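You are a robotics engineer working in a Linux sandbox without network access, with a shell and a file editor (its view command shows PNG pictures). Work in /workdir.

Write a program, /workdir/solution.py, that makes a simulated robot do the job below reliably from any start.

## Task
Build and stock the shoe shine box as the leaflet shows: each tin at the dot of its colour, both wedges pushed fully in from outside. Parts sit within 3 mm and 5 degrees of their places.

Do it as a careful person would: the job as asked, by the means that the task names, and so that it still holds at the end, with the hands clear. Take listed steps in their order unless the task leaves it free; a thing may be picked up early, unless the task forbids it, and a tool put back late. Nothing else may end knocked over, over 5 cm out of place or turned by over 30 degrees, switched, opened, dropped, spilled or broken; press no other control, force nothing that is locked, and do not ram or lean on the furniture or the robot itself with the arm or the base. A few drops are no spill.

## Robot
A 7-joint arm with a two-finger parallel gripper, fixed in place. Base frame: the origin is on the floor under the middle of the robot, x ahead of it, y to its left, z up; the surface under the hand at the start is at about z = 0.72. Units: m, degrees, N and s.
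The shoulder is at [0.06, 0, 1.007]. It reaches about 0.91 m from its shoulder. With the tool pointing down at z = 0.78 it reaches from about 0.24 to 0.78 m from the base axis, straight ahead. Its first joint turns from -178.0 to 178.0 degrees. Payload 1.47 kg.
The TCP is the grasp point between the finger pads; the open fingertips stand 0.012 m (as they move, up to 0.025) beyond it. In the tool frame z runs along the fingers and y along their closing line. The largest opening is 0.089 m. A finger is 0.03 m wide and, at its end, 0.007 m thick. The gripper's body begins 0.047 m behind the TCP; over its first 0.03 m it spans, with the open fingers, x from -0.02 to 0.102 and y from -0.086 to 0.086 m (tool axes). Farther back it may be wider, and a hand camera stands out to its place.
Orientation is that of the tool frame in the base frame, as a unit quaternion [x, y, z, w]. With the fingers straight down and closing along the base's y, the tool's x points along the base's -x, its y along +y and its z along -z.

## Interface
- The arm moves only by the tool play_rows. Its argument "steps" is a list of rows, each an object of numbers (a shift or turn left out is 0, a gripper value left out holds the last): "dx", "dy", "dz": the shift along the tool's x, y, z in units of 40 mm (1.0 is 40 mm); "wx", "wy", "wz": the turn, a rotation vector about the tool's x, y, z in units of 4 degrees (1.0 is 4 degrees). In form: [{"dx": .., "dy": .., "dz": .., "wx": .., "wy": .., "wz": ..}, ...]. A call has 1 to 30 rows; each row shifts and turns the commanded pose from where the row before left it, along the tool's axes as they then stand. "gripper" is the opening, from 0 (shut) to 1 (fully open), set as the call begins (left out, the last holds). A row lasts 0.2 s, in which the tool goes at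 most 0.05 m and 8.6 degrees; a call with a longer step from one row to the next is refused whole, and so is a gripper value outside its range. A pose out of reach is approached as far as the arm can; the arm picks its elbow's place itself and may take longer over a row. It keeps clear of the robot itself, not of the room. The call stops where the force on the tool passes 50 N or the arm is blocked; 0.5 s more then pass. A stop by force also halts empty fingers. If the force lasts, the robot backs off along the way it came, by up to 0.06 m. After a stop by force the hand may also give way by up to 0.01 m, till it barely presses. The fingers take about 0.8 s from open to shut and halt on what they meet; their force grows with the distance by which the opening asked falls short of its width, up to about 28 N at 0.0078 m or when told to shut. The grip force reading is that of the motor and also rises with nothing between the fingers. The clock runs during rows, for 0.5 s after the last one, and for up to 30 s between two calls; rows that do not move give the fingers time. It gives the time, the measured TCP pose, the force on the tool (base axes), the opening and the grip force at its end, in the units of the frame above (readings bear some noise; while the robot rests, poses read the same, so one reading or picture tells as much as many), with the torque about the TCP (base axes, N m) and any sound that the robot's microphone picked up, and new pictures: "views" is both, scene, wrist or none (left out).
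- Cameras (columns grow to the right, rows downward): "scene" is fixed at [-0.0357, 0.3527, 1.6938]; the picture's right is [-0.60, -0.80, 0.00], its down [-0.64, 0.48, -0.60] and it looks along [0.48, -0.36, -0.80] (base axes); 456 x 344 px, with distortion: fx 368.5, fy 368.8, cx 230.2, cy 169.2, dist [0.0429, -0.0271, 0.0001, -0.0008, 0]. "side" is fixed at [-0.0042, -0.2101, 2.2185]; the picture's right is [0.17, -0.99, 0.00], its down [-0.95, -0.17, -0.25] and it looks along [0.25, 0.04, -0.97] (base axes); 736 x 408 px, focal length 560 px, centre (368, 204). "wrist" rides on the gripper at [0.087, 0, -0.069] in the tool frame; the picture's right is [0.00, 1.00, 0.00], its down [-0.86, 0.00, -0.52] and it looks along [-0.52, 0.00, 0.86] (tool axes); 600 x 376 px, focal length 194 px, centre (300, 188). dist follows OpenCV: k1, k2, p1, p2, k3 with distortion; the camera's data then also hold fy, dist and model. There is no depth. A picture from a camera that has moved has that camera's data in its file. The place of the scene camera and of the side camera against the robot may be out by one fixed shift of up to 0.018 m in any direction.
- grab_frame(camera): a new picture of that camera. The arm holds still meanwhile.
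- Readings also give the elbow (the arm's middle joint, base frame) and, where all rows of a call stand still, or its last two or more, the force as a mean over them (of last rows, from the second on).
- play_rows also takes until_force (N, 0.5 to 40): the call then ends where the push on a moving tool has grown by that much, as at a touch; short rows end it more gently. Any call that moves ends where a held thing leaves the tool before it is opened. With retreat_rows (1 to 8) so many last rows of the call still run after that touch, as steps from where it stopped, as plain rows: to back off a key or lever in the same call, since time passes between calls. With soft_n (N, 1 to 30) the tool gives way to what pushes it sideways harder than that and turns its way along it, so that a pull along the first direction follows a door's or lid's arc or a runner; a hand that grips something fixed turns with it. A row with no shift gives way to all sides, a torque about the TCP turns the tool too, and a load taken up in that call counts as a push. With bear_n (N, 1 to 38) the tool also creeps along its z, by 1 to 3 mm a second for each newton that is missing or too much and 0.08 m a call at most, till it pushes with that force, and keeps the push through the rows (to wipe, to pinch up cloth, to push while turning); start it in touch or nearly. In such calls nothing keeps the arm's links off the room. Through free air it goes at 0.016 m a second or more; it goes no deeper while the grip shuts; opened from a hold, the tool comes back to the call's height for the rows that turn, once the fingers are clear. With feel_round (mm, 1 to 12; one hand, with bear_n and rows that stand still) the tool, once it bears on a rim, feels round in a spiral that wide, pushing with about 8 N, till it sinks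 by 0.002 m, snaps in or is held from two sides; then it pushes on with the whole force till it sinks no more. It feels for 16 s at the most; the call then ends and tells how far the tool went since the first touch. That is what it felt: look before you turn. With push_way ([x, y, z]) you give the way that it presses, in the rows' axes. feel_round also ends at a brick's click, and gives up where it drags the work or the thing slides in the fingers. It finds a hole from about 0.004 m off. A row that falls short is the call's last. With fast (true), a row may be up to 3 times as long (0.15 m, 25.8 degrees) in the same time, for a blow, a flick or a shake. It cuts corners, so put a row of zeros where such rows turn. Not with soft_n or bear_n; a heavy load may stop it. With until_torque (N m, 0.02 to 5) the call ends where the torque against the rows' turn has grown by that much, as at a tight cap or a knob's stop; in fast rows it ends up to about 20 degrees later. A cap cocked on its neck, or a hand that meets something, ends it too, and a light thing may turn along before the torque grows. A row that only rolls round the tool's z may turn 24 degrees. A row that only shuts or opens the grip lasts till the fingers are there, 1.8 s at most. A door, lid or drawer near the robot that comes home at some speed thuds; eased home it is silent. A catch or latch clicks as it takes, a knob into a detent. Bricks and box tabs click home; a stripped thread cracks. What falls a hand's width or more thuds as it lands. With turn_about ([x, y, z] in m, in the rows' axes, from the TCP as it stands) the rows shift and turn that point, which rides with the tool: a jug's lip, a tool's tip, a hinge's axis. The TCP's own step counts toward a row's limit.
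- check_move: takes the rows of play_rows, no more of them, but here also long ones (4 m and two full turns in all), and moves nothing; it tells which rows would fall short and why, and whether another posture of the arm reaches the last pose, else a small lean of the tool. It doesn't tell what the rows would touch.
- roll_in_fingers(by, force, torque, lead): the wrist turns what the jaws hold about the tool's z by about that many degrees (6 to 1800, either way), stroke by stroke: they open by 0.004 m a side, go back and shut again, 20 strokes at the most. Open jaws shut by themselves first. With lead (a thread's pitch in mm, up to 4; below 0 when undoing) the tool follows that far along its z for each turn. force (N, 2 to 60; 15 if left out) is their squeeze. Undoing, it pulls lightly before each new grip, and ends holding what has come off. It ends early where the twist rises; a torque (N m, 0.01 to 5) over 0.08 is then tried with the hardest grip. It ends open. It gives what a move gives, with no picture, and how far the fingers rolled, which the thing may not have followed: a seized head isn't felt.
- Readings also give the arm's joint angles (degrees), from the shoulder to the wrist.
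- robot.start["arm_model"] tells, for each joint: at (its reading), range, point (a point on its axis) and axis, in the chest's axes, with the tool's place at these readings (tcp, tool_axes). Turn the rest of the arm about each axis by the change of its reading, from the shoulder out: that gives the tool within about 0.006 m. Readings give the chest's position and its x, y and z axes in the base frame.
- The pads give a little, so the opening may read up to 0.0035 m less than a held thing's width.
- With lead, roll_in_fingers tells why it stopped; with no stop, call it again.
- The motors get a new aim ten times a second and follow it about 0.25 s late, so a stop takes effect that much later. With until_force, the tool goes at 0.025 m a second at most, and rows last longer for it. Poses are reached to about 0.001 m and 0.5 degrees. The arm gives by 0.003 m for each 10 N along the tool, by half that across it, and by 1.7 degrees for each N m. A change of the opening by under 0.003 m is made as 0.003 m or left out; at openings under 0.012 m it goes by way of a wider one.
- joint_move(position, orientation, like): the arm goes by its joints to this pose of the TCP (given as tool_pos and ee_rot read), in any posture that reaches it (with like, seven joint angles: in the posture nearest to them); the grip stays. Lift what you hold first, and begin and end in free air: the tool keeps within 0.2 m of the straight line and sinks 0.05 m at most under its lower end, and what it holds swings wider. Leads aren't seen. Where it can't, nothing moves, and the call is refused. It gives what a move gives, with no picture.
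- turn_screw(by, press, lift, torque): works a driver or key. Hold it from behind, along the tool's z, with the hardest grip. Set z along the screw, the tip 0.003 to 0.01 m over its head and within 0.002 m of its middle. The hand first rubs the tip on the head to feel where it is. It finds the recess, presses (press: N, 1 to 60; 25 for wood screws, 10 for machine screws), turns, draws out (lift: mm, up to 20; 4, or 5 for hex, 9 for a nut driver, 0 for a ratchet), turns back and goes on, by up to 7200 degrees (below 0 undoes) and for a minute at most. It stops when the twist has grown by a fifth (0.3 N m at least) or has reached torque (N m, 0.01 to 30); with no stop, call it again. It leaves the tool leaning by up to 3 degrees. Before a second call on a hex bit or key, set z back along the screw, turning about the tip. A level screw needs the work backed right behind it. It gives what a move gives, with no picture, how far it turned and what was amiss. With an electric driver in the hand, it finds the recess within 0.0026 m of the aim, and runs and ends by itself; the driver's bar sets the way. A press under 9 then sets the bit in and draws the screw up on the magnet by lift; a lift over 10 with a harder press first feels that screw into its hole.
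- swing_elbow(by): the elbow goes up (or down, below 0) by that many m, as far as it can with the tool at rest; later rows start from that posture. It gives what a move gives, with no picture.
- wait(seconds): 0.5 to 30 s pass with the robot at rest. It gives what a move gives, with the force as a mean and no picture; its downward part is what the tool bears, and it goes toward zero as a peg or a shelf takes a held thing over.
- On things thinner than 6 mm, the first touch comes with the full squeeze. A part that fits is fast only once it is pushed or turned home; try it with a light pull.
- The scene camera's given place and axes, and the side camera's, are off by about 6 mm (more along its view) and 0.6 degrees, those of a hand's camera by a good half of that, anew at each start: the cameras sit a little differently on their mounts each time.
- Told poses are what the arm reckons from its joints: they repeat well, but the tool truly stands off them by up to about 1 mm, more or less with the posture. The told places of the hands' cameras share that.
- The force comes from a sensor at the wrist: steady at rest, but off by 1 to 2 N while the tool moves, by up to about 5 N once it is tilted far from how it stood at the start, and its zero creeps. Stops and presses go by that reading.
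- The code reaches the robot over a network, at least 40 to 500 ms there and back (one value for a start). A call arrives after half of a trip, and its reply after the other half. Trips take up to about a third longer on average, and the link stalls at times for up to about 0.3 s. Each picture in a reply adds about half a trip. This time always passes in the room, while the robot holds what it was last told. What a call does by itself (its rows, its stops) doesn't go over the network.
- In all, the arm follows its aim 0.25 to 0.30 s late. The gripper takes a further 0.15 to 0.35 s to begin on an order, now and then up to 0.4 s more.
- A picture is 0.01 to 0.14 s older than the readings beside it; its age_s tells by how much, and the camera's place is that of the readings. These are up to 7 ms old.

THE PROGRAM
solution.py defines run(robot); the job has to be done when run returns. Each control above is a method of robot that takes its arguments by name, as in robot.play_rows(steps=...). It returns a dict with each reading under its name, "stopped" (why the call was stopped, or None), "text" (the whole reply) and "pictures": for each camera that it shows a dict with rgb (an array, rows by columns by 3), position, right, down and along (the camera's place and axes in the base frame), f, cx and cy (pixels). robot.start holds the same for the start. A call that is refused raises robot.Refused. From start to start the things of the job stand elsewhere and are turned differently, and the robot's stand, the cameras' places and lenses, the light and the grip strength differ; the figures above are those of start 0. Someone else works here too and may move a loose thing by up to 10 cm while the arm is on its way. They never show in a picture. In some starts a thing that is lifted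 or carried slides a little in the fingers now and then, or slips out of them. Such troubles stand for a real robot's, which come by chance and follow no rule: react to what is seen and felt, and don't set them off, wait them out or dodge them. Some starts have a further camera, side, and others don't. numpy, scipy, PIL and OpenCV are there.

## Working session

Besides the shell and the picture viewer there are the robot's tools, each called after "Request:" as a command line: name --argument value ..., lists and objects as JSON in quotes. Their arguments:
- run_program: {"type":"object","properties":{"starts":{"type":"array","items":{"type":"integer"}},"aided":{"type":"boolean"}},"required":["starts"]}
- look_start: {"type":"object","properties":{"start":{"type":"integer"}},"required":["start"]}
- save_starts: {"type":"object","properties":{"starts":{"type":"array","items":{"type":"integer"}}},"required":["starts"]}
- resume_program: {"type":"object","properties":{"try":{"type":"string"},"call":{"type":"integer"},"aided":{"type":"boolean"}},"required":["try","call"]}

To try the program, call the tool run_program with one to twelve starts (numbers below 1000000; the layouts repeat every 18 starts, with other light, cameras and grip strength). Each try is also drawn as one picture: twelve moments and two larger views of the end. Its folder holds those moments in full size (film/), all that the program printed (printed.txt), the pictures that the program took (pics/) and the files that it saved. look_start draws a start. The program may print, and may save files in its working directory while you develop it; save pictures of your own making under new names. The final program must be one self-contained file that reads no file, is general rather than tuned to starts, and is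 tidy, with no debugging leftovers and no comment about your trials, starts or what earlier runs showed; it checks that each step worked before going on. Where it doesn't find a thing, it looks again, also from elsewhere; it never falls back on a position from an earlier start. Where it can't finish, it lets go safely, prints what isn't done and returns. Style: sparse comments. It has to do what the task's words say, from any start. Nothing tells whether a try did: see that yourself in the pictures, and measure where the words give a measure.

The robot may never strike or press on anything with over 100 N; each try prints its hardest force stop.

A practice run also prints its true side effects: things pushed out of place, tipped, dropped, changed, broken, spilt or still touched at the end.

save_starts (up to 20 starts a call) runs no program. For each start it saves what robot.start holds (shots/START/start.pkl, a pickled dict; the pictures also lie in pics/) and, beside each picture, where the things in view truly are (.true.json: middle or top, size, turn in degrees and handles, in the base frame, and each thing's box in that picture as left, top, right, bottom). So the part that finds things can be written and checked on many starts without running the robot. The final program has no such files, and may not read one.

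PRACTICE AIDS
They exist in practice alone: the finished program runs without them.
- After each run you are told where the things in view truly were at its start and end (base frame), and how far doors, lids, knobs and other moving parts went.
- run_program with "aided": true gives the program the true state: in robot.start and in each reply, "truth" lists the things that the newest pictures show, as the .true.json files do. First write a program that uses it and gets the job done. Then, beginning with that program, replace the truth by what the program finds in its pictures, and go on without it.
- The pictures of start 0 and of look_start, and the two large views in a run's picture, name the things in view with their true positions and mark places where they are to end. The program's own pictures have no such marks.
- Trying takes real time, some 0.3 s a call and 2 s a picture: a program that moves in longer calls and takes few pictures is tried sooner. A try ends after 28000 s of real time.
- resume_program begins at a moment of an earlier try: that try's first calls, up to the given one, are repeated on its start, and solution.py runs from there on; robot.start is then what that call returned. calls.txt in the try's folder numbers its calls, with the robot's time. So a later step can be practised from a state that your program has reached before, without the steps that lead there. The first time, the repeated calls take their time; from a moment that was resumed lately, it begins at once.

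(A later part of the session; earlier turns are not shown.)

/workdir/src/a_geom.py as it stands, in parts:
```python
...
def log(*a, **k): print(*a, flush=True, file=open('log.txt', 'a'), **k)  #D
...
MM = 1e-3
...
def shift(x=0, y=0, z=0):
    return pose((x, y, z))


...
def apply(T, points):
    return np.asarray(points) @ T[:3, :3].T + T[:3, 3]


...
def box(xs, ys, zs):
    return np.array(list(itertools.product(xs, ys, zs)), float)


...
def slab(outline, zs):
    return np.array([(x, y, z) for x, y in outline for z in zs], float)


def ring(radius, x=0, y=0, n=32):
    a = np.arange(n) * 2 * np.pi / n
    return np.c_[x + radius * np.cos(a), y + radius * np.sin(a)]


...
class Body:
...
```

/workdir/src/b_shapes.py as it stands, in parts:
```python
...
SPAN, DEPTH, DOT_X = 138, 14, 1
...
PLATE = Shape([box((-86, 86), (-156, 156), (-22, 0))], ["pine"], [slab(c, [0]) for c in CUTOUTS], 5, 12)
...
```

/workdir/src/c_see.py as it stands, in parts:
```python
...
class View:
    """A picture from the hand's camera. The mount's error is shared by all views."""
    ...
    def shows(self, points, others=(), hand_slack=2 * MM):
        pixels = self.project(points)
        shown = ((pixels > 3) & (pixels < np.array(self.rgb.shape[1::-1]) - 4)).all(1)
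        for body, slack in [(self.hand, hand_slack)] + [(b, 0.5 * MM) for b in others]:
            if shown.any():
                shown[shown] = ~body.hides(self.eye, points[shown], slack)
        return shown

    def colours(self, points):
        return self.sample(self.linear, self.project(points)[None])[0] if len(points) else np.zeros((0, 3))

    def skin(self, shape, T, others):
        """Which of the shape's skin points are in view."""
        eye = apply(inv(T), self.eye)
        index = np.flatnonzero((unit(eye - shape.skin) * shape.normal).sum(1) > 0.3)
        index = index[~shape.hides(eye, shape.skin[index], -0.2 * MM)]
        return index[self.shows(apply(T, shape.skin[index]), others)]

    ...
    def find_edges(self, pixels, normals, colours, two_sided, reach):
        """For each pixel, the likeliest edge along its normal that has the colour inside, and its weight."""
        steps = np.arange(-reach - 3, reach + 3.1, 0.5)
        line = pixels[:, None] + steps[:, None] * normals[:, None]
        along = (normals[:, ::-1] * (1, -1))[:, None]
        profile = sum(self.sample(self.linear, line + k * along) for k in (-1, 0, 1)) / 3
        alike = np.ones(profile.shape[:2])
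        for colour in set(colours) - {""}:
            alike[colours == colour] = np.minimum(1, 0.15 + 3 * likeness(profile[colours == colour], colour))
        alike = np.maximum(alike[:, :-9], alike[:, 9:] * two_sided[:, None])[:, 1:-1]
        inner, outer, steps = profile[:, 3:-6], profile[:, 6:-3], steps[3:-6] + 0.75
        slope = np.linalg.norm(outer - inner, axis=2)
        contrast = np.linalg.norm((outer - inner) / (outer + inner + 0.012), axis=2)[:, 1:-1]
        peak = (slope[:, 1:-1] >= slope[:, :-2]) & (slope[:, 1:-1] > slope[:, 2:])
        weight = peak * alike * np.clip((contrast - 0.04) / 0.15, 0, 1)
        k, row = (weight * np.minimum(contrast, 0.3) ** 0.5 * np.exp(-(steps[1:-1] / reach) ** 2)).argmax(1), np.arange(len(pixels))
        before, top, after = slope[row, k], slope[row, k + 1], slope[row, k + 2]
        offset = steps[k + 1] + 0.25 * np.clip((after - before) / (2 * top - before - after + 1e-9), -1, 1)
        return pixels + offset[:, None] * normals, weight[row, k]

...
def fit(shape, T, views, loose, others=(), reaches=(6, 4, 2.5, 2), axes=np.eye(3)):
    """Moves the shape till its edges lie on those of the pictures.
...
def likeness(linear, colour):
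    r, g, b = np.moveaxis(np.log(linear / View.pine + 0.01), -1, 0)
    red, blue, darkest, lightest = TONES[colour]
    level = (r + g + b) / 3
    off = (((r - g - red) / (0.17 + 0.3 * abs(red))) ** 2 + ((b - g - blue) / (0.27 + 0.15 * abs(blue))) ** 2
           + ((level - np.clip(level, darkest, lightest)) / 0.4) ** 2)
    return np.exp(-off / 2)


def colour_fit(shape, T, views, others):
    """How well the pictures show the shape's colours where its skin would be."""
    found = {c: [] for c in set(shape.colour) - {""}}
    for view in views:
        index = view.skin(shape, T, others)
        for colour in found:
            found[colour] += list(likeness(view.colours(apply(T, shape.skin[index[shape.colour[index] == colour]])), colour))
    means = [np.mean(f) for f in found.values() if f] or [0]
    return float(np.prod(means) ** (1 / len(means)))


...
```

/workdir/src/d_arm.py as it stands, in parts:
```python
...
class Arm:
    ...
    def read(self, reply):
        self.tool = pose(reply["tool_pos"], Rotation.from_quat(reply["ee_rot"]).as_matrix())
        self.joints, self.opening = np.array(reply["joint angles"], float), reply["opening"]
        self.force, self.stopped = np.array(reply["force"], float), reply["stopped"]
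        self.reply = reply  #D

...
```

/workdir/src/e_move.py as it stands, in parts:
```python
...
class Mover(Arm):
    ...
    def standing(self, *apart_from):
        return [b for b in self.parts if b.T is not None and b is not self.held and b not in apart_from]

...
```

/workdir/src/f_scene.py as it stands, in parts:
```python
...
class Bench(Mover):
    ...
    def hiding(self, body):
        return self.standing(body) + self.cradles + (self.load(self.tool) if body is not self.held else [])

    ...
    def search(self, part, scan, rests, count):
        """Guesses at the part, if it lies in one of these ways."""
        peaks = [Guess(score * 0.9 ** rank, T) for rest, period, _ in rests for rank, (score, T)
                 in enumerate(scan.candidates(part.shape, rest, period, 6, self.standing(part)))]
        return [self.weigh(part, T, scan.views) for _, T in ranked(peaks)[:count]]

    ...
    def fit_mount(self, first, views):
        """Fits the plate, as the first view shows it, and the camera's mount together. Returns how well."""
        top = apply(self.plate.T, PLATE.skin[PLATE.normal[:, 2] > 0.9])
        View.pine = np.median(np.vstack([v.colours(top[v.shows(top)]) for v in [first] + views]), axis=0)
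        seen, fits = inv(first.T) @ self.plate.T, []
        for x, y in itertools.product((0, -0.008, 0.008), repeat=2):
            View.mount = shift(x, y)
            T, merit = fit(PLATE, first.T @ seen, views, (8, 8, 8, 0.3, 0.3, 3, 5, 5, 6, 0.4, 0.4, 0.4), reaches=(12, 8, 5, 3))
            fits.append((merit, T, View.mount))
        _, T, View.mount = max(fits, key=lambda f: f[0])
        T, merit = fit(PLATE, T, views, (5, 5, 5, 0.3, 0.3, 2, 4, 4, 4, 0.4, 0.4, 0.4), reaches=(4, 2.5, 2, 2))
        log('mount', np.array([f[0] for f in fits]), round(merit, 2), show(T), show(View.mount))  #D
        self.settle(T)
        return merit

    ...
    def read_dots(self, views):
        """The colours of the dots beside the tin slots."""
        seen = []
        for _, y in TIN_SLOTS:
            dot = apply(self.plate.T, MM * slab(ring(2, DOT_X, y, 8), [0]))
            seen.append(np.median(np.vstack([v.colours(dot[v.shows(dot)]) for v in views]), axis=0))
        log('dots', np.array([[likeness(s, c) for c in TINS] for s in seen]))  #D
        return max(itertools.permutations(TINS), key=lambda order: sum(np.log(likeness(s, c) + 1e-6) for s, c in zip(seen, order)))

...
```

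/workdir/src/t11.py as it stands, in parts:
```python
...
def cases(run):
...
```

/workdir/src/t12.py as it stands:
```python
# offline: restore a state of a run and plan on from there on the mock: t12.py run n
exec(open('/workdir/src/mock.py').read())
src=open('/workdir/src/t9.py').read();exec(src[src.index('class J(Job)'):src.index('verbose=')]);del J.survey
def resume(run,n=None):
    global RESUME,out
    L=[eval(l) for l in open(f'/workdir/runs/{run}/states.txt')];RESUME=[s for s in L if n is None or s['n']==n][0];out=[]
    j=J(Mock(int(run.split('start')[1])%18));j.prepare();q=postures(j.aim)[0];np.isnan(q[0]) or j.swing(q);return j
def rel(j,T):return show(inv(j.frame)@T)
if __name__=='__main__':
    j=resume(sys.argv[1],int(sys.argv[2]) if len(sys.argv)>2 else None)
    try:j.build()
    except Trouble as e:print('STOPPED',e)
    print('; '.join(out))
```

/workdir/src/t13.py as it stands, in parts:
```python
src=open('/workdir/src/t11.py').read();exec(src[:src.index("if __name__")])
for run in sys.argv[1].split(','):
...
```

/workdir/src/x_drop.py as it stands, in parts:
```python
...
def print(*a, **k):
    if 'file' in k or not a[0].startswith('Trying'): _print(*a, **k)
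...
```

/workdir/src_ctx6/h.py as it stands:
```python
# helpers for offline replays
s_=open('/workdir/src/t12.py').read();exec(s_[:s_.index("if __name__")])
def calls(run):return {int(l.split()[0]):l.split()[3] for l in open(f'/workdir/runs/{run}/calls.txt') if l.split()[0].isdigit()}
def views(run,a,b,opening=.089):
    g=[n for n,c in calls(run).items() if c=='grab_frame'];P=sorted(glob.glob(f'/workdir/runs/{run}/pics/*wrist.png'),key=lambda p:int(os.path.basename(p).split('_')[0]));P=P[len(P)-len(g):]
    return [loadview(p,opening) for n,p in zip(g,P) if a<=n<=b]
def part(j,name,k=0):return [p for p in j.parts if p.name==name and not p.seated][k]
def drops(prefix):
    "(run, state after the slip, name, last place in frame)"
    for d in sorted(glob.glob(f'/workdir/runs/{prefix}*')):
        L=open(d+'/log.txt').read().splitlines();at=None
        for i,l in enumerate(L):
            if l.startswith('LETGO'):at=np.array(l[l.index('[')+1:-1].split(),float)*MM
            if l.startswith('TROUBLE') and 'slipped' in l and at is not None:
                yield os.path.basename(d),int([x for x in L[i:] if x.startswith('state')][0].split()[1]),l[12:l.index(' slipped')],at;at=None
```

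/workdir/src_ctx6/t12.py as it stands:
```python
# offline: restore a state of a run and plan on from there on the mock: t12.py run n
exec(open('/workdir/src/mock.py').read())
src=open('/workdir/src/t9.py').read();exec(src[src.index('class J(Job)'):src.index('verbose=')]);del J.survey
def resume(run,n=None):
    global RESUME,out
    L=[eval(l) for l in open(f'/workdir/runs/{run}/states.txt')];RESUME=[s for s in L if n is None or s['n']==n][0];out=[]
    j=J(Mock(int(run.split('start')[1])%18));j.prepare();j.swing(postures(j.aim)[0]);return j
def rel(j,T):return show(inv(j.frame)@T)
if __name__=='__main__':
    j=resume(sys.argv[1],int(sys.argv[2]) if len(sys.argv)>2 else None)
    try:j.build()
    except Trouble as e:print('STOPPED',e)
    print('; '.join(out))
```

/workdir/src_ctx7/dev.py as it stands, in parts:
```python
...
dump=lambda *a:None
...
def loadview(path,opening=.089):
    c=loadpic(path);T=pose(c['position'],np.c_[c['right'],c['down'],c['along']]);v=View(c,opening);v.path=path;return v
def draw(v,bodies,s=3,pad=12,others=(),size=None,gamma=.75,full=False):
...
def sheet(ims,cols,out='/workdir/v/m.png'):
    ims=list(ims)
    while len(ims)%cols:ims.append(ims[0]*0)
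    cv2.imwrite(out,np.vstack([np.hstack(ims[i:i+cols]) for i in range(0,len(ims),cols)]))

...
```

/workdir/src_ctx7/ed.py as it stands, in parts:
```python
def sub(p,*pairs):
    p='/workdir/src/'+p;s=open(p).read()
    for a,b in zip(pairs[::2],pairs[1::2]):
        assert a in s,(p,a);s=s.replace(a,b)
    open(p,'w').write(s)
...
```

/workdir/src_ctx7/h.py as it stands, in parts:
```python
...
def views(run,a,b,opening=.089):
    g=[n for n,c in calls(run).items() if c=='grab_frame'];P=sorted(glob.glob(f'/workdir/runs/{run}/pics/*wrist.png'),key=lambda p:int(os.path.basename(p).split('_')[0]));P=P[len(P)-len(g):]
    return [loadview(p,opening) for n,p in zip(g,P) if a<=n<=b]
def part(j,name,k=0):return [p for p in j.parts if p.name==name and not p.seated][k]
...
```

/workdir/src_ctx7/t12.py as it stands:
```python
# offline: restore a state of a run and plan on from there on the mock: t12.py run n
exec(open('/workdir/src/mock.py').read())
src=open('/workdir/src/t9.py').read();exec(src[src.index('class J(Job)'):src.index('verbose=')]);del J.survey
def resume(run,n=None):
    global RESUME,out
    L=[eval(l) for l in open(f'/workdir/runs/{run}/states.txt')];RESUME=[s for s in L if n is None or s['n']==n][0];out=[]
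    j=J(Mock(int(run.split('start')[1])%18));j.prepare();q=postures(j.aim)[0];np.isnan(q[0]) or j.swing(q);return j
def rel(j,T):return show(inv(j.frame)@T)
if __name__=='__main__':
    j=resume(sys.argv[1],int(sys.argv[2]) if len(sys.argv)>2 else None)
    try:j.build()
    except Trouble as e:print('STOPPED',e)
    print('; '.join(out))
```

```bash
cd /workdir; cat > src/t18.py <<'E'
import sys,glob,re
for d in sorted(sum([glob.glob('/workdir/runs/%s*'%a) for a in sys.argv[1:]],[])):
    out=[];last=None;st='0'
    for l in open(d+'/log.txt'):
        w=l.split()
        if not w:continue
        if w[0]=='LETGO':o='\n  DROP '+re.sub(r'\.','',' '.join(w[1:]))
        elif w[0]=='sought':
            sought=l;o=('?' if 'False' in l else 'F ')+' '.join(w[1:]).split(' (')[0].replace(' False','')
        elif w[0]=='TRUE':
            m=re.search(r'\[(.*?)\] (\d+)',l);T=eval(l[l.index('{'):]) if '{' in l else []
            if m:
                p=[float(x) for x in m[1].split()];b=min(T,key=lambda t:sum((a-c)**2 for a,c in zip(t[0],p)),default=None)
                e=b and sum((a-c)**2 for a,c in zip(b[0],p))**.5
                o='(%d %d %d t%s'%(*p,m[2])+('' if not b else ' ok' if e<5 and abs((b[1] or 0)-int(m[2]))<12 else ' BAD %s'%(b,))+')'
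            else:o='true %s'%sorted(T)
            if out and out[-1][0] in 'F?' and ')' not in out[-1]:out[-1]+=' '+o
            continue
        elif w[0]=='TROUBLE':o='T:'+re.split(r' \d+\.\d',l[8:])[0].replace('the ','').replace(' out of fingers','')[:34]
        elif w[0]=='state':st=w[1];continue
        elif w[0] in('rescue','STEPFAILED'):o=l.strip()[:28]
        elif w[0]=='put':o='put'
        else:continue
        if o.startswith('T:'):o+='@'+st
        k=re.sub(r'[@\d.]','',o)
        if k in [re.sub(r'[@\d.]','',x).split(' true')[0] for x in out[-4:]] and not o.startswith('F'):continue
        out.append(o)
    print(d[-8:],' | '.join(out))
E
python src/t18.py 020
```

```text
start108 F end panel 0.69 (89 -260 55 t0 ok) | F dauber 0.57 (128 -361 25 t0 ok) | T:black tin does not sit in its plac@227 | ?black tin 0.38 true [((33, 103, 14), 90)] | T:black tin was not found@296 | STEPFAILED the black tin was | 
  DROP black brush [ -41 -262 107] | T:black brush slipped@576 | F black brush 0.76 (-77 -249 -5 t87 ok) | put | 
  DROP bottle [ 44 -449 149] | T:bottle slipped@698 | F bottle 0.74 (32 -502 -17 t87 ok) | 
  DROP dauber [ 132 -361 162] | T:dauber slipped@766 | F dauber 0.66 (129 -360 27 t0 ok) | T:dauber does not sit in its place@824 | F dauber 0.45 (-31 -108 32 t1 ok) | F end panel 0.69 (89 -260 56 t0 ok) | F dauber 0.54 (104 268 -3 t85 BAD ((-31, -109, 34), 0)) | F wedge 0.72 (-126 -277 -12 t0 ok) | F end panel 0.69 (89 -260 56 t0 ok) | T:no grip gets dauber to its place@1017 | rescue dauber False | STEPFAILED no grip gets the  | 
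  DROP end panel [ 59 -213 166] | T:end panel slipped@1052 | F end panel 0.57 (55 -138 35 t46 ok) | put | T:no grip gets slat to its place@1187 | rescue slat True | T:fingers missed slat@1191 | F slat 0.76 (4 -200 -3 t0 ok) | F dauber 0.41 (69 151 2 t90 BAD ((-31, -109, 34), 0)) | 
  DROP top bar [162 -1 113] | T:top bar slipped@1361 | F top bar 0.82 (160 -1 -3 t0 ok)
start109 
  DROP red tin [ 42 396 145] | T:red tin slipped@90 | F red tin 0.39 (-67 -555 -7 t34 BAD ((47, 753, -742), 180)) | T:no grip gets red tin to its place@160 | 
  DROP blue tin [131 395 161] | T:blue tin slipped@162 | F blue tin 0.78 (133 464 -15 t79 BAD ((134, 464, -16), 13)) | put | rescue red tin True | T:fingers missed red tin@233 | ?red tin 0.38 true [((47, 753, -742), 180)] | T:red tin was not found@307 | F red tin 0.41 (-62 -605 0 t162 BAD ((47, 753, -742), 180)) | rescue red tin True | T:fingers missed red tin@441 | F red tin 0.43 (-82 -556 0 t32 BAD ((47, 753, -742), 180)) | T:red tin is not where it was@555 | ?red tin 0.38 true [((47, 753, -742), 180)] | T:red tin was not found@621 | STEPFAILED the red tin was n | 
  DROP black brush [-123 -335 116] | T:black brush slipped@665 | F black brush 0.76 (-190 -358 -13 t93 BAD ((-187, -357, -10), 106)) | put | F black brush 0.67 (-158 -322 27 t85 ok) | 
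  DROP beige brush [ -7 -187 110] | T:beige brush slipped@747 | F beige brush 0.47 (266 -396 -11 t72 BAD ((25, -64, 17), 180)) | T:no grip gets beige brush to its pl@821 | T:hand met something on its way@823 | put | STEPFAILED the hand met some | 
  DROP end panel [ 51 194 164] | T:end panel slipped@1042 | F end panel 0.74 (42 188 55 t0 ok) | put | 
  DROP slat [ 7 201 117] | T:slat slipped@1134 | F slat 0.73 (12 183 -9 t120 ok) | 
  DROP slat [ 8 -202 143] | F slat 0.77 (10 -193 5 t3 ok) | T:no grip gets slat to its place@1206 | rescue slat True | T:slat slipped@1208 | F slat 0.67 (3 -342 -17 t89 ok) | put | 
  DROP top bar [162 0 111] | T:top bar slipped@1288 | F top bar 0.78 (161 0 -3 t0 ok) | 
  DROP footrest [-157 389 152] | T:footrest slipped@1415 | F footrest 0.88 (-147 404 -9 t0)
start110 F red brush 0.61 (-68 -581 -2 t11) | 
  DROP brown tin [130 335 143] | T:brown tin slipped@75 | F brown tin 0.64 (131 296 0 t80 BAD ((131, 296, -1), 174)) | T:no grip gets brown tin to its plac@110 | rescue brown tin True | T:brown tin is not where it was@164 | F brown tin 0.55 (131 296 -2 t84 BAD ((131, 296, -1), 174)) | put | F brown tin 0.85 (-137 265 5 t0 BAD ((-137, 265, 6), 90)) | 
  DROP black brush [-109 -365 119] | T:black brush slipped@310 | F black brush 0.8 (-109 -365 -5 t0 ok) | 
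  DROP beige brush [ -5 -425 147] | T:beige brush slipped@355 | F beige brush 0.85 (-6 -424 -4 t0 ok) | T:bottle is not where it was@427 | F bottle 0.76 (194 -573 -18 t89 ok) | T:no grip gets bottle to its place@441 | rescue bottle True | 
  DROP bottle [ 195 -576 117] | T:bottle slipped@466 | F bottle 0.73 (231 -390 -19 t89 ok) | T:fingers missed bottle@490 | F bottle 0.68 (239 -393 -18 t89 ok) | rescue bottle True | T:bottle slipped@515 | F bottle 0.81 (244 -366 -17 t87 ok) | F bottle 0.77 (258 -346 -18 t87 ok) | rescue bottle False | T:no grip gets bottle to its place@553 | STEPFAILED no grip gets the  | T:end panel does not go in@559 | put | T:end panel does not sit in its plac@642 | F end panel 0.76 (5 138 72 t7 ok) | 
  DROP end panel [ 44 -187 181] | T:end panel slipped@789 | F end panel 0.75 (35 -173 55 t0 ok) | T:end panel does not sit in its plac@833 | F end panel 0.76 (-19 138 75 t8 ok) | T:end panel does not go in@851 | put | F end panel 0.75 (-10 139 73 t8 ok) | 
  DROP slat [ 10 -202 187] | T:slat slipped@1024 | F slat 0.79 (-1 -208 -2 t0 ok) | 
  DROP top bar [164 2 151] | T:top bar slipped@1075 | F top bar 0.87 (162 1 -3 t0 ok) | 
  DROP wedge [-185 149 118] | T:wedge slipped@1119 | F wedge 0.51 (-71 147 6 t87 BAD ((-96, -245, -12), 0)) | 
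  DROP wedge [ -92 -248 137] | F wedge 0.76 (-107 -237 -15 t95 ok) | T:no grip gets wedge to its place@1223 | put | rescue wedge True | T:fingers missed wedge@1289 | F wedge 0.57 (-84 145 -10 t88 BAD ((1, -138, 127), 0)) | F wedge 0.4 (251 -325 -28 t96 BAD ((2, -141, 127), 0)) | rescue wedge False | T:no grip gets wedge to its place@1435 | STEPFAILED no grip gets the 
start111 
  DROP black brush [ -73 -362 103] | T:black brush slipped@149 | F black brush 0.83 (-111 -304 2 t134 ok) | put | 
  DROP wedge [-127 -95 107] | T:wedge slipped@509 | F wedge 0.8 (-128 -93 -13 t0 ok) | 
  DROP footrest [-127 395 153] | T:footrest slipped@588 | F footrest 0.89 (-123 423 -9 t0)
start113 F red brush 0.64 (-67 -583 -3 t7) | 
  DROP black tin [ 42 337 162] | T:black tin slipped@51 | F black tin 0.68 (35 297 -3 t92 BAD ((35, 296, -2), 175)) | put | 
  DROP bottle [-16 -87 121] | T:bottle slipped@258 | F bottle 0.77 (62 -101 14 t90 ok) | 
  DROP wedge [-112 -288 172] | T:wedge slipped@538 | F wedge 0.73 (-102 -381 -16 t153 ok) | T:no grip gets wedge to its place@561 | rescue wedge True | F wedge 0.79 (-97 -320 -11 t0 ok) | T:wedge is not where it was@582 | F wedge 0.83 (-147 -381 -12 t0 ok)
start115 
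  DROP dauber [ 123 -355 163] | T:dauber slipped@252 | F dauber 0.54 (76 -461 -19 t93 ok) | put | 
  DROP end panel [ 82 -245 167] | T:end panel slipped@406 | F end panel 0.77 (69 -226 55 t0 ok) | 
  DROP slat [ 7 -200 123] | T:slat slipped@471 | F slat 0.78 (7 -205 4 t3 ok) | T:wedge is not where it was@596 | F wedge 0.79 (-133 -129 -15 t0 ok) | 
  DROP wedge [-134 -127 96] | T:wedge slipped@610 | F wedge 0.84 (-132 -122 -12 t0 ok) | 
  DROP footrest [-99 399 158] | T:footrest slipped@668 | F footrest 0.9 (-135 409 -10 t0)
start117 
  DROP brown tin [132 336 143] | T:brown tin slipped@65 | F brown tin 0.74 (87 329 8 t0 BAD ((87, 330, 9), 90)) | 
  DROP red tin [ 43 395 157] | T:red tin slipped@112 | F red tin 0.75 (43 394 8 t0 BAD ((42, 395, 6), 90)) | 
  DROP blue tin [133 395 151] | T:blue tin slipped@158 | F blue tin 0.81 (136 467 -3 t0 BAD ((137, 469, -3), 90)) | 
  DROP beige brush [ -17 -447 152] | T:beige brush slipped@237 | F beige brush 0.77 (-12 -464 -6 t8 ok) | put | 
  DROP top bar [164 -0 120] | T:top bar slipped@477 | F top bar 0.85 (162 1 -3 t0 ok) | 
  DROP wedge [-119 -270 119] | T:wedge slipped@528 | F wedge 0.73 (-97 -276 -14 t83 ok) | 
  DROP wedge [-175 302 165] | F wedge 0.55 (-77 100 23 t12 BAD ((-98, -276, -16), 90)) | T:no grip gets wedge to its place@628 | rescue wedge False | STEPFAILED no grip gets the  | 
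  DROP footrest [-89 396 140] | T:footrest slipped@640 | F footrest 0.87 (-80 414 -8 t0) | rescue wedge False | T:no grip gets wedge to its place@686 | STEPFAILED no grip gets the 
start121 
  DROP black brush [ -7 -28 100] | T:black brush slipped@148 | F black brush 0.6 (-114 32 -9 t11 BAD ((-109, 31, -5), 180)) | T:hand met something on its way@207 | T:no grip gets black brush to its pl@216 | 
  DROP beige brush [-129 -442 116] | T:beige brush slipped@218 | F beige brush 0.85 (-128 -439 -4 t0 ok) | rescue black brush True | put | F black brush 0.49 (-122 -413 -17 t0 BAD ((-121, -413, -5), 180)) | 
  DROP slat [ 9 201 175] | T:slat slipped@523 | F slat 0.76 (11 200 -3 t0 ok) | 
  DROP slat [ 10 -203 171] | F slat 0.74 (5 -181 -7 t99 ok) | T:no grip gets slat to its place@594 | rescue slat True | put | T:fingers missed slat@596 | F slat 0.65 (-8 -443 -18 t92 ok) | T:a move was refused: it found no wa@666 | STEPFAILED a move was refuse | 
  DROP top bar [163 -0 173] | T:top bar slipped@798 | F top bar 0.88 (162 -1 -3 t0 ok) | put
```

```bash
cd /workdir && grep -E "^mount|^found|review|confirm|^take|TROUBLE|lead" runs/020_start108/log.txt | cut -c1-135 | sed -n '1,48p'; grep -E "review dauber" runs/020_start108/log.txt | cut -c1-135; cat > src/t14.py <<'E'
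exec(open('/workdir/src/h.py').read())
run='020_start108';j=resume(run,227)
V=views(run,205,227,.023)
p=part(j,'black tin');s=j.steps[0][0];print(len(V),View.pine)
ims=[draw(v,[Body('',p.shape,s.T)],4,25,size=(400,330),others=j.standing(p)) for v in V[-4:]]+[draw(v,[Body('',p.shape,s.T)],1,full=True,size=(400,330),gamma=1) for v in V[-4:]]
sheet(ims,4)
E
python src/t14.py
```

```text
mount [0.8  0.8  0.8  0.8  0.8  0.8  0.8  0.37 0.23] 0.8 (435.1 -69.5 745.4 0.0 -0.0 0.2) (-1.8 -0.9 -0.1 0.1 -0.1 -0.1)
found [0.71 0.5  0.7  0.5  0.37 0.67 0.67 0.56 0.63 0.68 0.69 0.56 0.55 0.67 0.72 0.59 0.26 0.65 0.65] ('black', 'brown', 'red', 'blue'
  lead end panel 0.68 (88.7 -260.5 -22.2 0.0 0.1 0.0)
  lead dauber 0.57 (128.6 -360.7 -20.3 -0.0 0.0 -0.7)
  lead dauber 0.57 (129.2 -360.2 -22.8 -0.4 -0.4 -0.7)
  lead dauber 0.39 (-43.1 86.9 16.4 -70.2 70.9 67.9)
  lead dauber 0.19 (-49.9 -85.2 5.4 70.9 66.3 -71.9)
take black tin grip (-0.0 0.0 25.0 180.0 -0.0 0.0) tilt 0 t 355.1
  confirm 0.67 (-0.6 0.2 0.0 0.2 0.0 0.1)
  confirm 0.7 (0.0 0.0 0.0 0.2 -0.0 0.1)
  review black tin 1 0.41 (0.3 0.2 -0.2 0.0 0.0 0.0) 0.48 (0.7 0.3 -0.5 0.4 -0.0 0.1)
  review black tin 3 0.32 (0.5 0.4 -0.2 -0.0 0.0 0.0) 0.33 (0.8 0.6 -0.3 0.8 0.1 -0.0)
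take brown tin grip (-0.0 0.0 25.0 180.0 -0.0 0.0) tilt 0 t 433.9
  confirm 0.89 (-1.4 -0.3 0.0 0.2 0.0 -0.1)
  confirm 0.83 (1.0 0.1 -0.0 0.3 -0.0 -0.1)
  review brown tin 1 0.74 (0.3 0.2 -0.2 0.0 0.0 0.0) 0.85 (0.2 0.6 -0.8 1.9 0.0 -0.7)
take red tin grip (-0.0 0.0 25.0 180.0 -0.0 0.0) tilt 0 t 474.4
  confirm 0.89 (1.1 -0.9 -0.0 -0.1 -0.0 1.4)
  confirm 0.84 (0.2 0.2 -0.0 0.0 -0.0 -0.6)
  review red tin 1 0.78 (0.2 0.1 -0.2 -0.0 -0.0 0.0) 0.79 (0.1 0.0 -0.6 -0.0 -0.0 0.1)
take blue tin grip (-0.0 0.0 25.0 180.0 -0.0 0.0) tilt 0 t 514.2
  confirm 0.84 (0.8 -0.7 -0.0 -0.3 -0.0 0.7)
  confirm 0.82 (0.7 -0.5 -0.0 -0.0 0.0 -0.2)
  review blue tin 1 0.77 (0.3 -0.1 -0.2 0.1 -0.0 -0.0) 0.8 (0.3 0.0 -0.6 0.5 0.0 -0.1)
  review black tin 1 0.2 (0.1 0.3 0.1 -0.0 0.0 0.0) 0.25 (0.2 1.6 0.1 -1.0 0.0 1.4)
  review black tin 3 0.23 (0.3 0.6 -0.1 -0.1 0.0 0.1) 0.25 (0.7 1.0 0.6 -1.5 0.1 2.3)
TROUBLE the black tin does not sit in its place 567.6 235 None [-0.2 -0.3  0.1]
  lead black tin 0.36 (-97.6 147.5 8.2 -47.2 93.4 104.1)
  lead black tin 0.33 (-84.2 -383.4 2.6 -0.6 0.5 -94.1)
  lead black tin 0.29 (-30.2 -620.8 -4.2 -2.4 2.3 -90.1)
  lead black tin 0.23 (46.0 329.8 5.0 -0.1 -11.1 177.5)
  lead black tin 0.26 (-48.3 -522.8 -23.3 -2.7 -126.2 -126.1)
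  lead black tin 0.2 (135.3 369.5 12.3 0.1 -0.1 -19.2)
  lead black tin 0.18 (43.4 334.6 -1.3 0.5 0.3 -0.8)
TROUBLE the black tin was not found 898.9 339 None [-0.9 -0.9  0.1]
  lead black tin 0.3 (-124.7 185.1 7.3 -2.0 -0.2 2.4)
  lead black tin 0.26 (-48.2 -521.8 -24.4 -1.0 124.9 129.3)
  lead black tin 0.25 (36.5 336.9 -4.2 -9.6 -0.6 -0.8)
TROUBLE the black tin was not found 1054.0 387 None [-1.3 -0.9  0.3]
  lead black tin 0.29 (-29.4 -622.9 -7.2 -2.3 2.4 -89.7)
  lead black tin 0.27 (45.9 330.3 4.0 -0.2 -12.8 178.6)
  lead black tin 0.25 (-129.5 213.8 -1.7 -2.0 0.1 7.8)
TROUBLE the black tin was not found 1197.0 433 None [-1.2 -0.1  0.1]
  lead black tin 0.26 (-45.8 -504.7 -5.7 -0.7 0.0 -0.1)
  lead black tin 0.17 (157.2 288.2 14.9 2.3 -0.6 -8.3)
  lead black tin 0.16 (42.1 334.4 1.6 0.4 -0.1 -0.4)
TROUBLE the black tin was not found 1350.8 481 None [-1.1 -0.3  0.2]
  lead black tin 0.29 (-124.6 178.5 6.0 2.6 -0.5 2.2)
  review dauber 1 0.45 (0.0 0.0 -0.0 -0.0 0.0 0.0) 0.45 (0.5 -0.3 -0.1 -0.4 -0.4 0.1)
  review dauber 3 0.43 (0.1 0.1 0.0 -0.1 -0.2 0.0) 0.43 (0.4 -0.2 -0.4 -0.4 -0.5 0.2)
  review dauber 1 0.15 (-0.1 0.2 -0.1 -0.1 -0.0 0.0) 0.14 (-0.1 0.2 -0.3 -0.4 0.2 0.0)
  review dauber 3 0.24 (-0.2 0.2 -0.1 -0.1 0.0 0.0) 0.24 (-0.3 -0.1 2.2 -0.7 0.3 0.1)
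  review dauber 1 0.41 (0.2 0.2 -0.1 -0.1 0.1 0.0) 0.42 (-0.2 0.3 -0.1 -0.1 0.5 0.1)
  review dauber 3 0.33 (-0.1 0.3 -0.2 -0.1 0.1 0.0) 0.33 (1.1 -0.5 -0.8 -0.9 -0.8 0.1)
  review dauber 1 0.21 (-0.0 0.3 -0.1 -0.1 0.0 0.0) 0.2 (-0.2 0.1 -0.3 -0.5 0.4 0.0)
  review dauber 3 0.26 (0.2 0.4 -0.0 -0.1 -0.1 0.0) 0.27 (0.3 -0.0 2.9 -0.9 0.1 0.0)Traceback (most recent call last):
  File "/workdir/src/t14.py", line 4, in <module>
    p=part(j,'black tin');s=j.steps[0][0];print(len(V),View.pine)
  File "<string>", line 7, in part
IndexError: list index out of range
```

View /workdir/v/m.png

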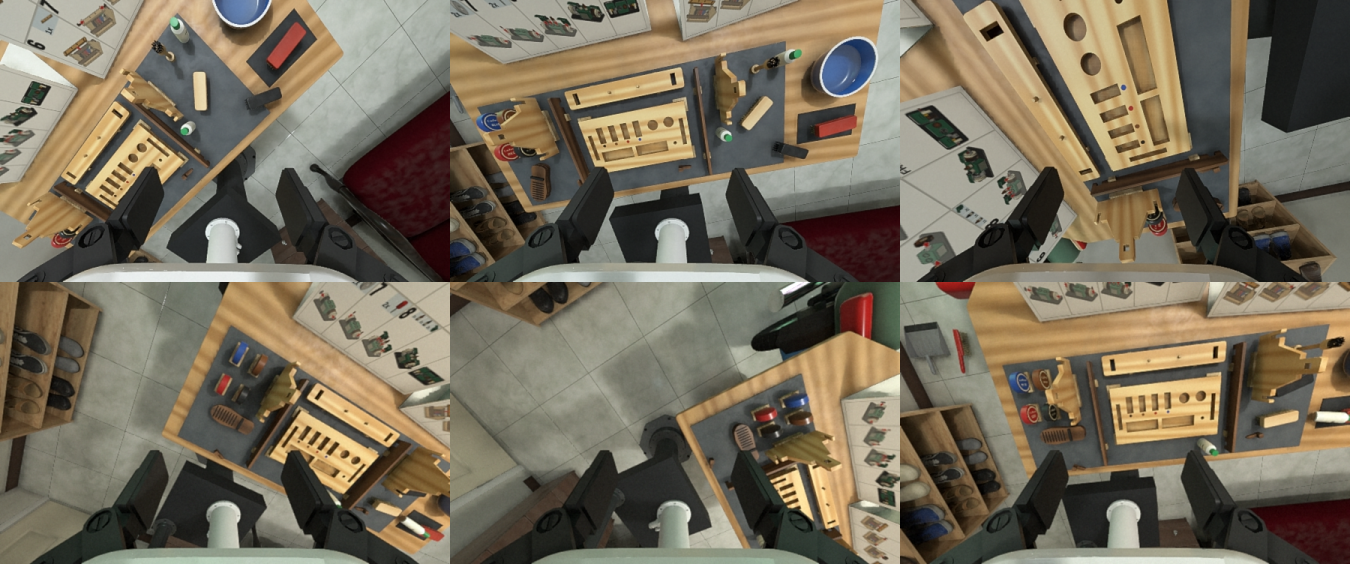

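```bash
cd /workdir && cat > src/t14.py <<'E'
exec(open('/workdir/src/h.py').read())
run='020_start108';j=resume(run,227)
V=views(run,228,235,.023)
s=j.steps[0][0];p=s.part;print(len(V),View.pine)
ims=[draw(v,[Body('',p.shape,s.T)],4,25,size=(400,330),others=j.standing(p)) for v in V[-3:]]+[draw(v,[],1,full=True,size=(400,330),gamma=1) if 0 else cv2.resize(v.rgb[...,::-1],(400,330)) for v in V[-3:]]
sheet(ims,3)
o=j.hiding(p)
for v in V[-3:]:
    T,q=fit(p.shape,s.T,[v],(.7,.7,.7,.5,.5,.5),o,(3,2.5,2));i=v.skin(p.shape,T,o);c=v.colours(apply(T,p.shape.skin[i]));r,g,b=np.log(c/View.pine+.01).T
    print(round(q,2),round(colour_fit(p.shape,T,[v],o),2),np.percentile(r-g,(20,50,80)),np.percentile(b-g,(20,50,80)),np.percentile((r+g+b)/3,(20,50,80)))
E
python src/t14.py
```

```text
4 [0.991 0.645 0.218]
0.2 0.42 [-0.158 -0.001  0.159] [0.082 0.476 0.715] [-2.867 -2.675 -2.494]
0.19 0.44 [-0.15  -0.023  0.104] [0.157 0.467 0.657] [-3.213 -2.906 -2.75 ]
0.32 0.39 [-0.184 -0.089  0.111] [0.228 0.585 0.743] [-2.773 -2.573 -2.2  ]
```

View /workdir/v/m.png

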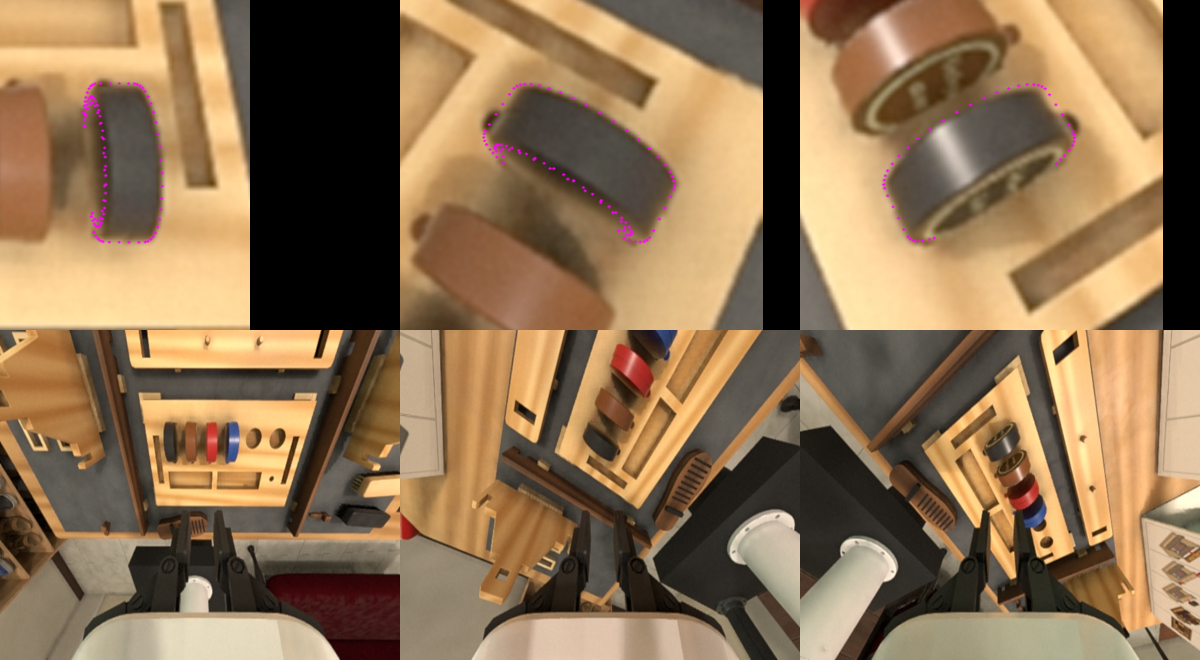

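```bash
cd /workdir && cat src/t11.py; python - <<'E'
import glob
for f in sorted(glob.glob('/workdir/runs/0[12]*/states.txt')):
    try:s=eval(open(f).readline())
    except:continue
    import numpy as np
    p=np.array(s['pine']);print(f[14:26].strip('/s'),p.round(2),end=' | ')
E
```

```text
# overlays of dumped gauge/seated cases: t11.py run name [tag]
exec(open('/workdir/src/dev.py').read())
SH={'top bar':BAR,'slat':SLAT,'end panel':PANEL,'footrest':FOOTREST,'bowl':BOWL,'bottle':BOTTLE,'dauber':DAUBER,'wedge':WEDGE,'base plate':PLATE}
SH.update({c+' tin':s for c,s in TINS.items()});SH.update({c+' brush':s for c,s in BRUSHES.items()})
def cases(run):
    d='/workdir/runs/'+run;f=open(d+'/dump.pkl','rb');pics={}
    for p in sorted(glob.glob(d+'/pics/*wrist.json')):pics[p[:-5]+'.png']=np.array(json.load(open(p))['position'])
    while True:
        try:tag,name,T,told,op,mount,pine,others=pickle.load(f)
        except EOFError:return
        p=min(pics,key=lambda k:np.linalg.norm(pics[k]-told[:3,3]));View.mount,View.pine=mount,pine
        v=loadview(p,op);v.told=told;v.hand.T=told@inv(CAMERA)
        yield tag,Body(name,SH[name],T),v,[Body(n,SH[n],t) for n,t in others]
if __name__=='__main__':
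    ims=[]
    for run in sys.argv[1].split(','):
        for tag,b,v,o in cases(run):
            if b.name==sys.argv[2] and (len(sys.argv)<4 or tag==sys.argv[3]):
                im=draw(v,[b],others=o,size=(420,380),pad=25,gamma=.55);cv2.putText(im,run[-2:]+' '+tag+' '+v.path[-13:-10],(3,14),0,.5,(0,255,255),1);ims.append(im)
    sheet(ims,3)
011_start0 [0.63 0.37 0.15] | 011_start13 [0.68 0.44 0.21] | 012_start0 [0.63 0.37 0.15] | 012_start13 [0.68 0.44 0.21] | 013_start0 [0.63 0.37 0.15] | 014_start37 [0.79 0.5  0.21] | 014_start40 [0.62 0.38 0.15] | 014_start41 [0.69 0.5  0.23] | 014_start42 [0.5  0.28 0.11] | 014_start43 [0.8  0.52 0.21] | 014_start50 [0.86 0.53 0.21] | 014_start52 [0.38 0.24 0.1 ] | 016_start57 [0.51 0.3  0.12] | 016_start58 [0.93 0.47 0.16] | 016_start60 [0.56 0.34 0.14] | 016_start62 [0.53 0.29 0.11] | 016_start63 [0.67 0.32 0.12] | 016_start66 [0.68 0.41 0.17] | 016_start69 [0.82 0.45 0.16] | 016_start70 [0.53 0.33 0.15] | 017_start72 [0.47 0.27 0.09] | 017_start73 [0.6  0.37 0.16] | 017_start74 [0.97 0.58 0.23] | 017_start77 [0.62 0.34 0.11] | 017_start79 [0.7  0.46 0.18] | 017_start82 [0.54 0.29 0.1 ] | 017_start83 [0.75 0.48 0.21] | 017_start85 [0.68 0.43 0.19] | 017_start86 [0.72 0.48 0.2 ] | 017_start89 [0.6  0.33 0.12] | 018_start100 [0.75 0.44 0.18] | 018_start104 [0.6  0.42 0.18] | 018_start93 [0.64 0.42 0.21] | 018_start95 [0.7  0.44 0.16] | 018_start96 [0.86 0.51 0.2 ] | 018_start99 [0.97 0.62 0.24] | 019_start100 [0.77 0.46 0.19] | 019_start101 [0.49 0.32 0.14] | 019_start102 [0.55 0.34 0.14] | 019_start105 [0.46 0.27 0.1 ] | 019_start106 [0.7  0.42 0.18] | 019_start107 [0.7  0.41 0.18] | 019_start94 [0.7  0.46 0.2 ] | 019_start98 [0.56 0.36 0.14] | 020_start108 [0.99 0.64 0.22] | 020_start109 [0.93 0.59 0.24] | 020_start110 [0.81 0.5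  0.23] | 020_start111 [0.73 0.4  0.14] | 020_start113 [0.74 0.47 0.2 ] | 020_start115 [0.53 0.32 0.15] | 020_start117 [0.73 0.44 0.18] | 020_start121 [0.62 0.39 0.15] | 
```

```bash
cd /workdir && cat > src/t14.py <<'E'
exec(open('/workdir/src/h.py').read())
R=[]
for f in sorted(glob.glob('/workdir/runs/0[12]*/states.txt'))[5:]:
    d=os.path.dirname(f);s=eval(open(f).readline());View.mount=np.array(s['mount']);P=np.array(s['parts'][0][0])
    V=[loadview(p) for p in sorted(glob.glob(d+'/pics/*wrist.png'),key=lambda p:int(os.path.basename(p).split('_')[0]))[2:7]]
    top=apply(P,PLATE.skin[PLATE.normal[:,2]>.9]);c=np.vstack([v.colours(top[v.shows(top)]) for v in V])
    m=apply(P,MM*box(np.r_[-112:-95:5],np.r_[-120:120:8],[-22]));m=np.r_[m,apply(P,MM*box(np.r_[95:110:5],np.r_[-100:100:8],[-22]))];mat=np.median(np.vstack([v.colours(m[v.shows(m)]) for v in V]),0)
    pine=np.median(c,0);lo=c[c[:,1]<np.percentile(c[:,1],35)];lo=np.median(lo,0)
    H=lambda c:np.log(c[[0,2]]/c[1])
    R.append((pine[0],(c[:,0]>.96).mean(),*H(pine),*(H(lo)-H(pine)),*(H(mat)-H(pine)),np.log(mat[1]/pine[1])))
R=np.array(sorted(R));print(R[-9:].round(2));print(R[:-7].mean(0).round(2),R[:-7].std(0).round(2))
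E
python src/t14.py
```

```text
[[ 0.78  0.15  0.6  -1.03  0.05 -0.07 -0.53  0.88 -1.56]
 [ 0.8   0.19  0.44 -0.94  0.08 -0.04 -0.51  0.94 -1.79]
 [ 0.85  0.3   0.48 -0.95  0.08 -0.06 -0.47  0.88 -1.7 ]
 [ 0.86  0.34  0.53 -0.91  0.09 -0.04 -0.4   0.89 -1.69]
 [ 0.89  0.29  0.48 -0.88  0.13 -0.14 -0.33  0.79 -1.66]
 [ 0.89  0.39  0.68 -1.1   0.08 -0.09 -0.43  0.87 -1.69]
 [ 0.97  0.53  0.51 -0.95  0.06 -0.02 -0.48  0.87 -1.68]
 [ 0.98  0.55  0.44 -0.97  0.09 -0.11 -0.4   0.84 -1.63]
 [ 0.99  0.65  0.47 -1.1   0.22 -0.03 -0.28  0.87 -1.72]]
[ 0.63  0.03  0.5  -0.92  0.06 -0.04 -0.51  0.91 -1.73] [0.1  0.05 0.08 0.09 0.02 0.03 0.03 0.02 0.07]
```

```bash
cd /workdir && cp -r src /tmp/src_old && python - <<'E'
exec(open('/workdir/src/ed.py').read())
sub('c_see.py','''        alike = np.maximum(alike[:, :-9]''','''        alike = ndimage.maximum_filter1d(alike, 5, axis=1)
        alike = np.maximum(alike[:, :-9]''','''    level = (r + g + b) / 3
''','''    r = np.where(linear[..., 0] > 0.94, np.maximum(r, g + red), r)  # overexposed
    level = (r + g + b) / 3
''')
sub('f_scene.py','''        top = apply(self.plate.T, PLATE.skin[PLATE.normal[:, 2] > 0.9])
        View.pine = np.median(np.vstack([v.colours(top[v.shows(top)]) for v in [first] + views]), axis=0)
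''','''        View.pine = pine_colour(self.plate.T, [first] + views)
''','''            dot = apply(self.plate.T, MM * slab(ring(2, DOT_X, y, 8), [0]))
            seen.append(np.median(np.vstack([v.colours(dot[v.shows(dot)]) for v in views]), axis=0))
''','''            seen.append(colour_at(apply(self.plate.T, MM * slab(ring(2, DOT_X, y, 8), [0])), views))
''')
sub('c_see.py','''def colour_fit(''','''def colour_at(points, views):
    return np.median(np.vstack([view.colours(points[view.shows(points)]) for view in views]), axis=0)


def pine_colour(T, views):
    """The colour of the plate at T. Its red and green may be overexposed, so the hue is told from the mat beside it."""
    top = colour_at(apply(T, PLATE.skin[PLATE.normal[:, 2] > 0.9]), views)
    hue = colour_at(apply(T, MM * box((-112, -106, -100, 100, 106), range(-110, 111, 8), [-22])), views) * np.float32((1.665, 1, 0.4025))
    return hue * top[2] / hue[2]


def colour_fit(''')
E
cat > src/t23.py <<'E'
# offline: merits of seated parts in dumped reviews, as seen / overexposed+blurred; t23.py old|new gain blur
import sys
old=sys.argv[1]=='old';gain,blur=map(float,sys.argv[2:4]);s=open('/workdir/src/t11.py').read();s=s[:s.index('if __name__')]
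if old:s=s.replace("open('/workdir/src/dev.py').read()","open('/workdir/src/dev.py').read().replace('/workdir/src/[','/tmp/src_old/[')")
exec(s);import collections
lv=loadview
def loadview(p,op=.089):
    v=lv(p,op)
    if gain:
        v.linear=np.minimum(1,v.linear*G)
        if blur:v.linear=cv2.GaussianBlur(v.linear,(0,0),blur)
    return v
C=collections.defaultdict(list);N=collections.defaultdict(list)
for d in sorted(sum([glob.glob('/workdir/runs/%s*/dump.pkl'%a) for a in sys.argv[4:]],[])):
    d=os.path.dirname(d);s=eval(open(d+'/states.txt').readline());View.mount=np.array(s['mount']);P=np.array(s['parts'][0][0]);G=np.float32(gain*.65/s['pine'][1])
    V=[loadview(p) for p in sorted(glob.glob(d+'/pics/*wrist.png'),key=lambda p:int(os.path.basename(p).split('_')[0]))[2:7]]
    top=apply(P,PLATE.skin[PLATE.normal[:,2]>.9]);pine=np.median(np.vstack([v.colours(top[v.shows(top)]) for v in V]),0) if old else pine_colour(P,V)
    for tag,b,v,o in cases(os.path.basename(d)):
        View.pine=pine
        if tag=='seated':
            for T,L in((b.T,C),(shift(.004,.004,.007)@b.T,N)):
                T,q=fit(b.shape,T,[v],(.7,.7,.7,.5,.5,.5),o,(3,2.5,2),P[:3,:3]);L[b.name].append(q*min(1,colour_fit(b.shape,T,[v],o)/.33))
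print(sys.argv[1:4],' | '.join('%s %s/%d'%(k,' '.join('%d'%(100*x) for x in np.percentile(v,(3,15,50))),100*np.percentile(N[k],80)) for k,v in C.items()))
E
export OMP_NUM_THREADS=1 OPENBLAS_NUM_THREADS=1; R="020_start108 020_start111 019_start10[0-6] 018_start99"; for a in "0 0" "1.25 0.6"; do (python src/t23.py old $a $R & python src/t23.py new $a $R; wait); done
```

```text
['old', '0', '0'] black tin 25 31 50/32 | brown tin 63 70 76/56 | red tin 38 48 73/52 | blue tin 68 73 77/52 | black brush 65 66 79/50 | beige brush 53 67 79/60 | bottle 79 84 88/32 | dauber 26 35 53/31 | end panel 51 65 73/55 | slat 68 72 83/55 | top bar 82 88 90/28 | wedge 0 54 72/32 | footrest 62 71 75/46
['new', '0', '0'] black tin 38 40 63/40 | brown tin 70 71 77/57 | red tin 40 46 74/53 | blue tin 71 76 79/51 | black brush 69 71 84/59 | beige brush 56 70 78/69 | bottle 79 86 88/33 | dauber 41 54 66/41 | end panel 61 69 76/57 | slat 67 74 85/60 | top bar 84 89 91/29 | wedge 0 53 73/35 | footrest 63 73 76/47
['old', '1.25', '0.6'] black tin 11 17 27/25 | brown tin 62 68 72/50 | red tin 46 55 69/53 | blue tin 65 66 70/50 | black brush 36 46 67/39 | beige brush 43 60 64/45 | bottle 70 79 85/30 | dauber 3 6 12/11 | end panel 5 21 48/40 | slat 22 44 71/32 | top bar 73 74 83/30 | wedge 0 22 61/27 | footrest 64 73 78/41
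['new', '1.25', '0.6'] black tin 36 39 59/39 | brown tin 69 71 75/53 | red tin 45 53 74/52 | blue tin 69 75 79/51 | black brush 63 68 76/59 | beige brush 47 64 74/69 | bottle 73 80 85/31 | dauber 41 54 66/40 | end panel 58 64 72/53 | slat 65 71 83/57 | top bar 77 84 87/33 | wedge 0 51 66/30 | footrest 67 72 76/45
```

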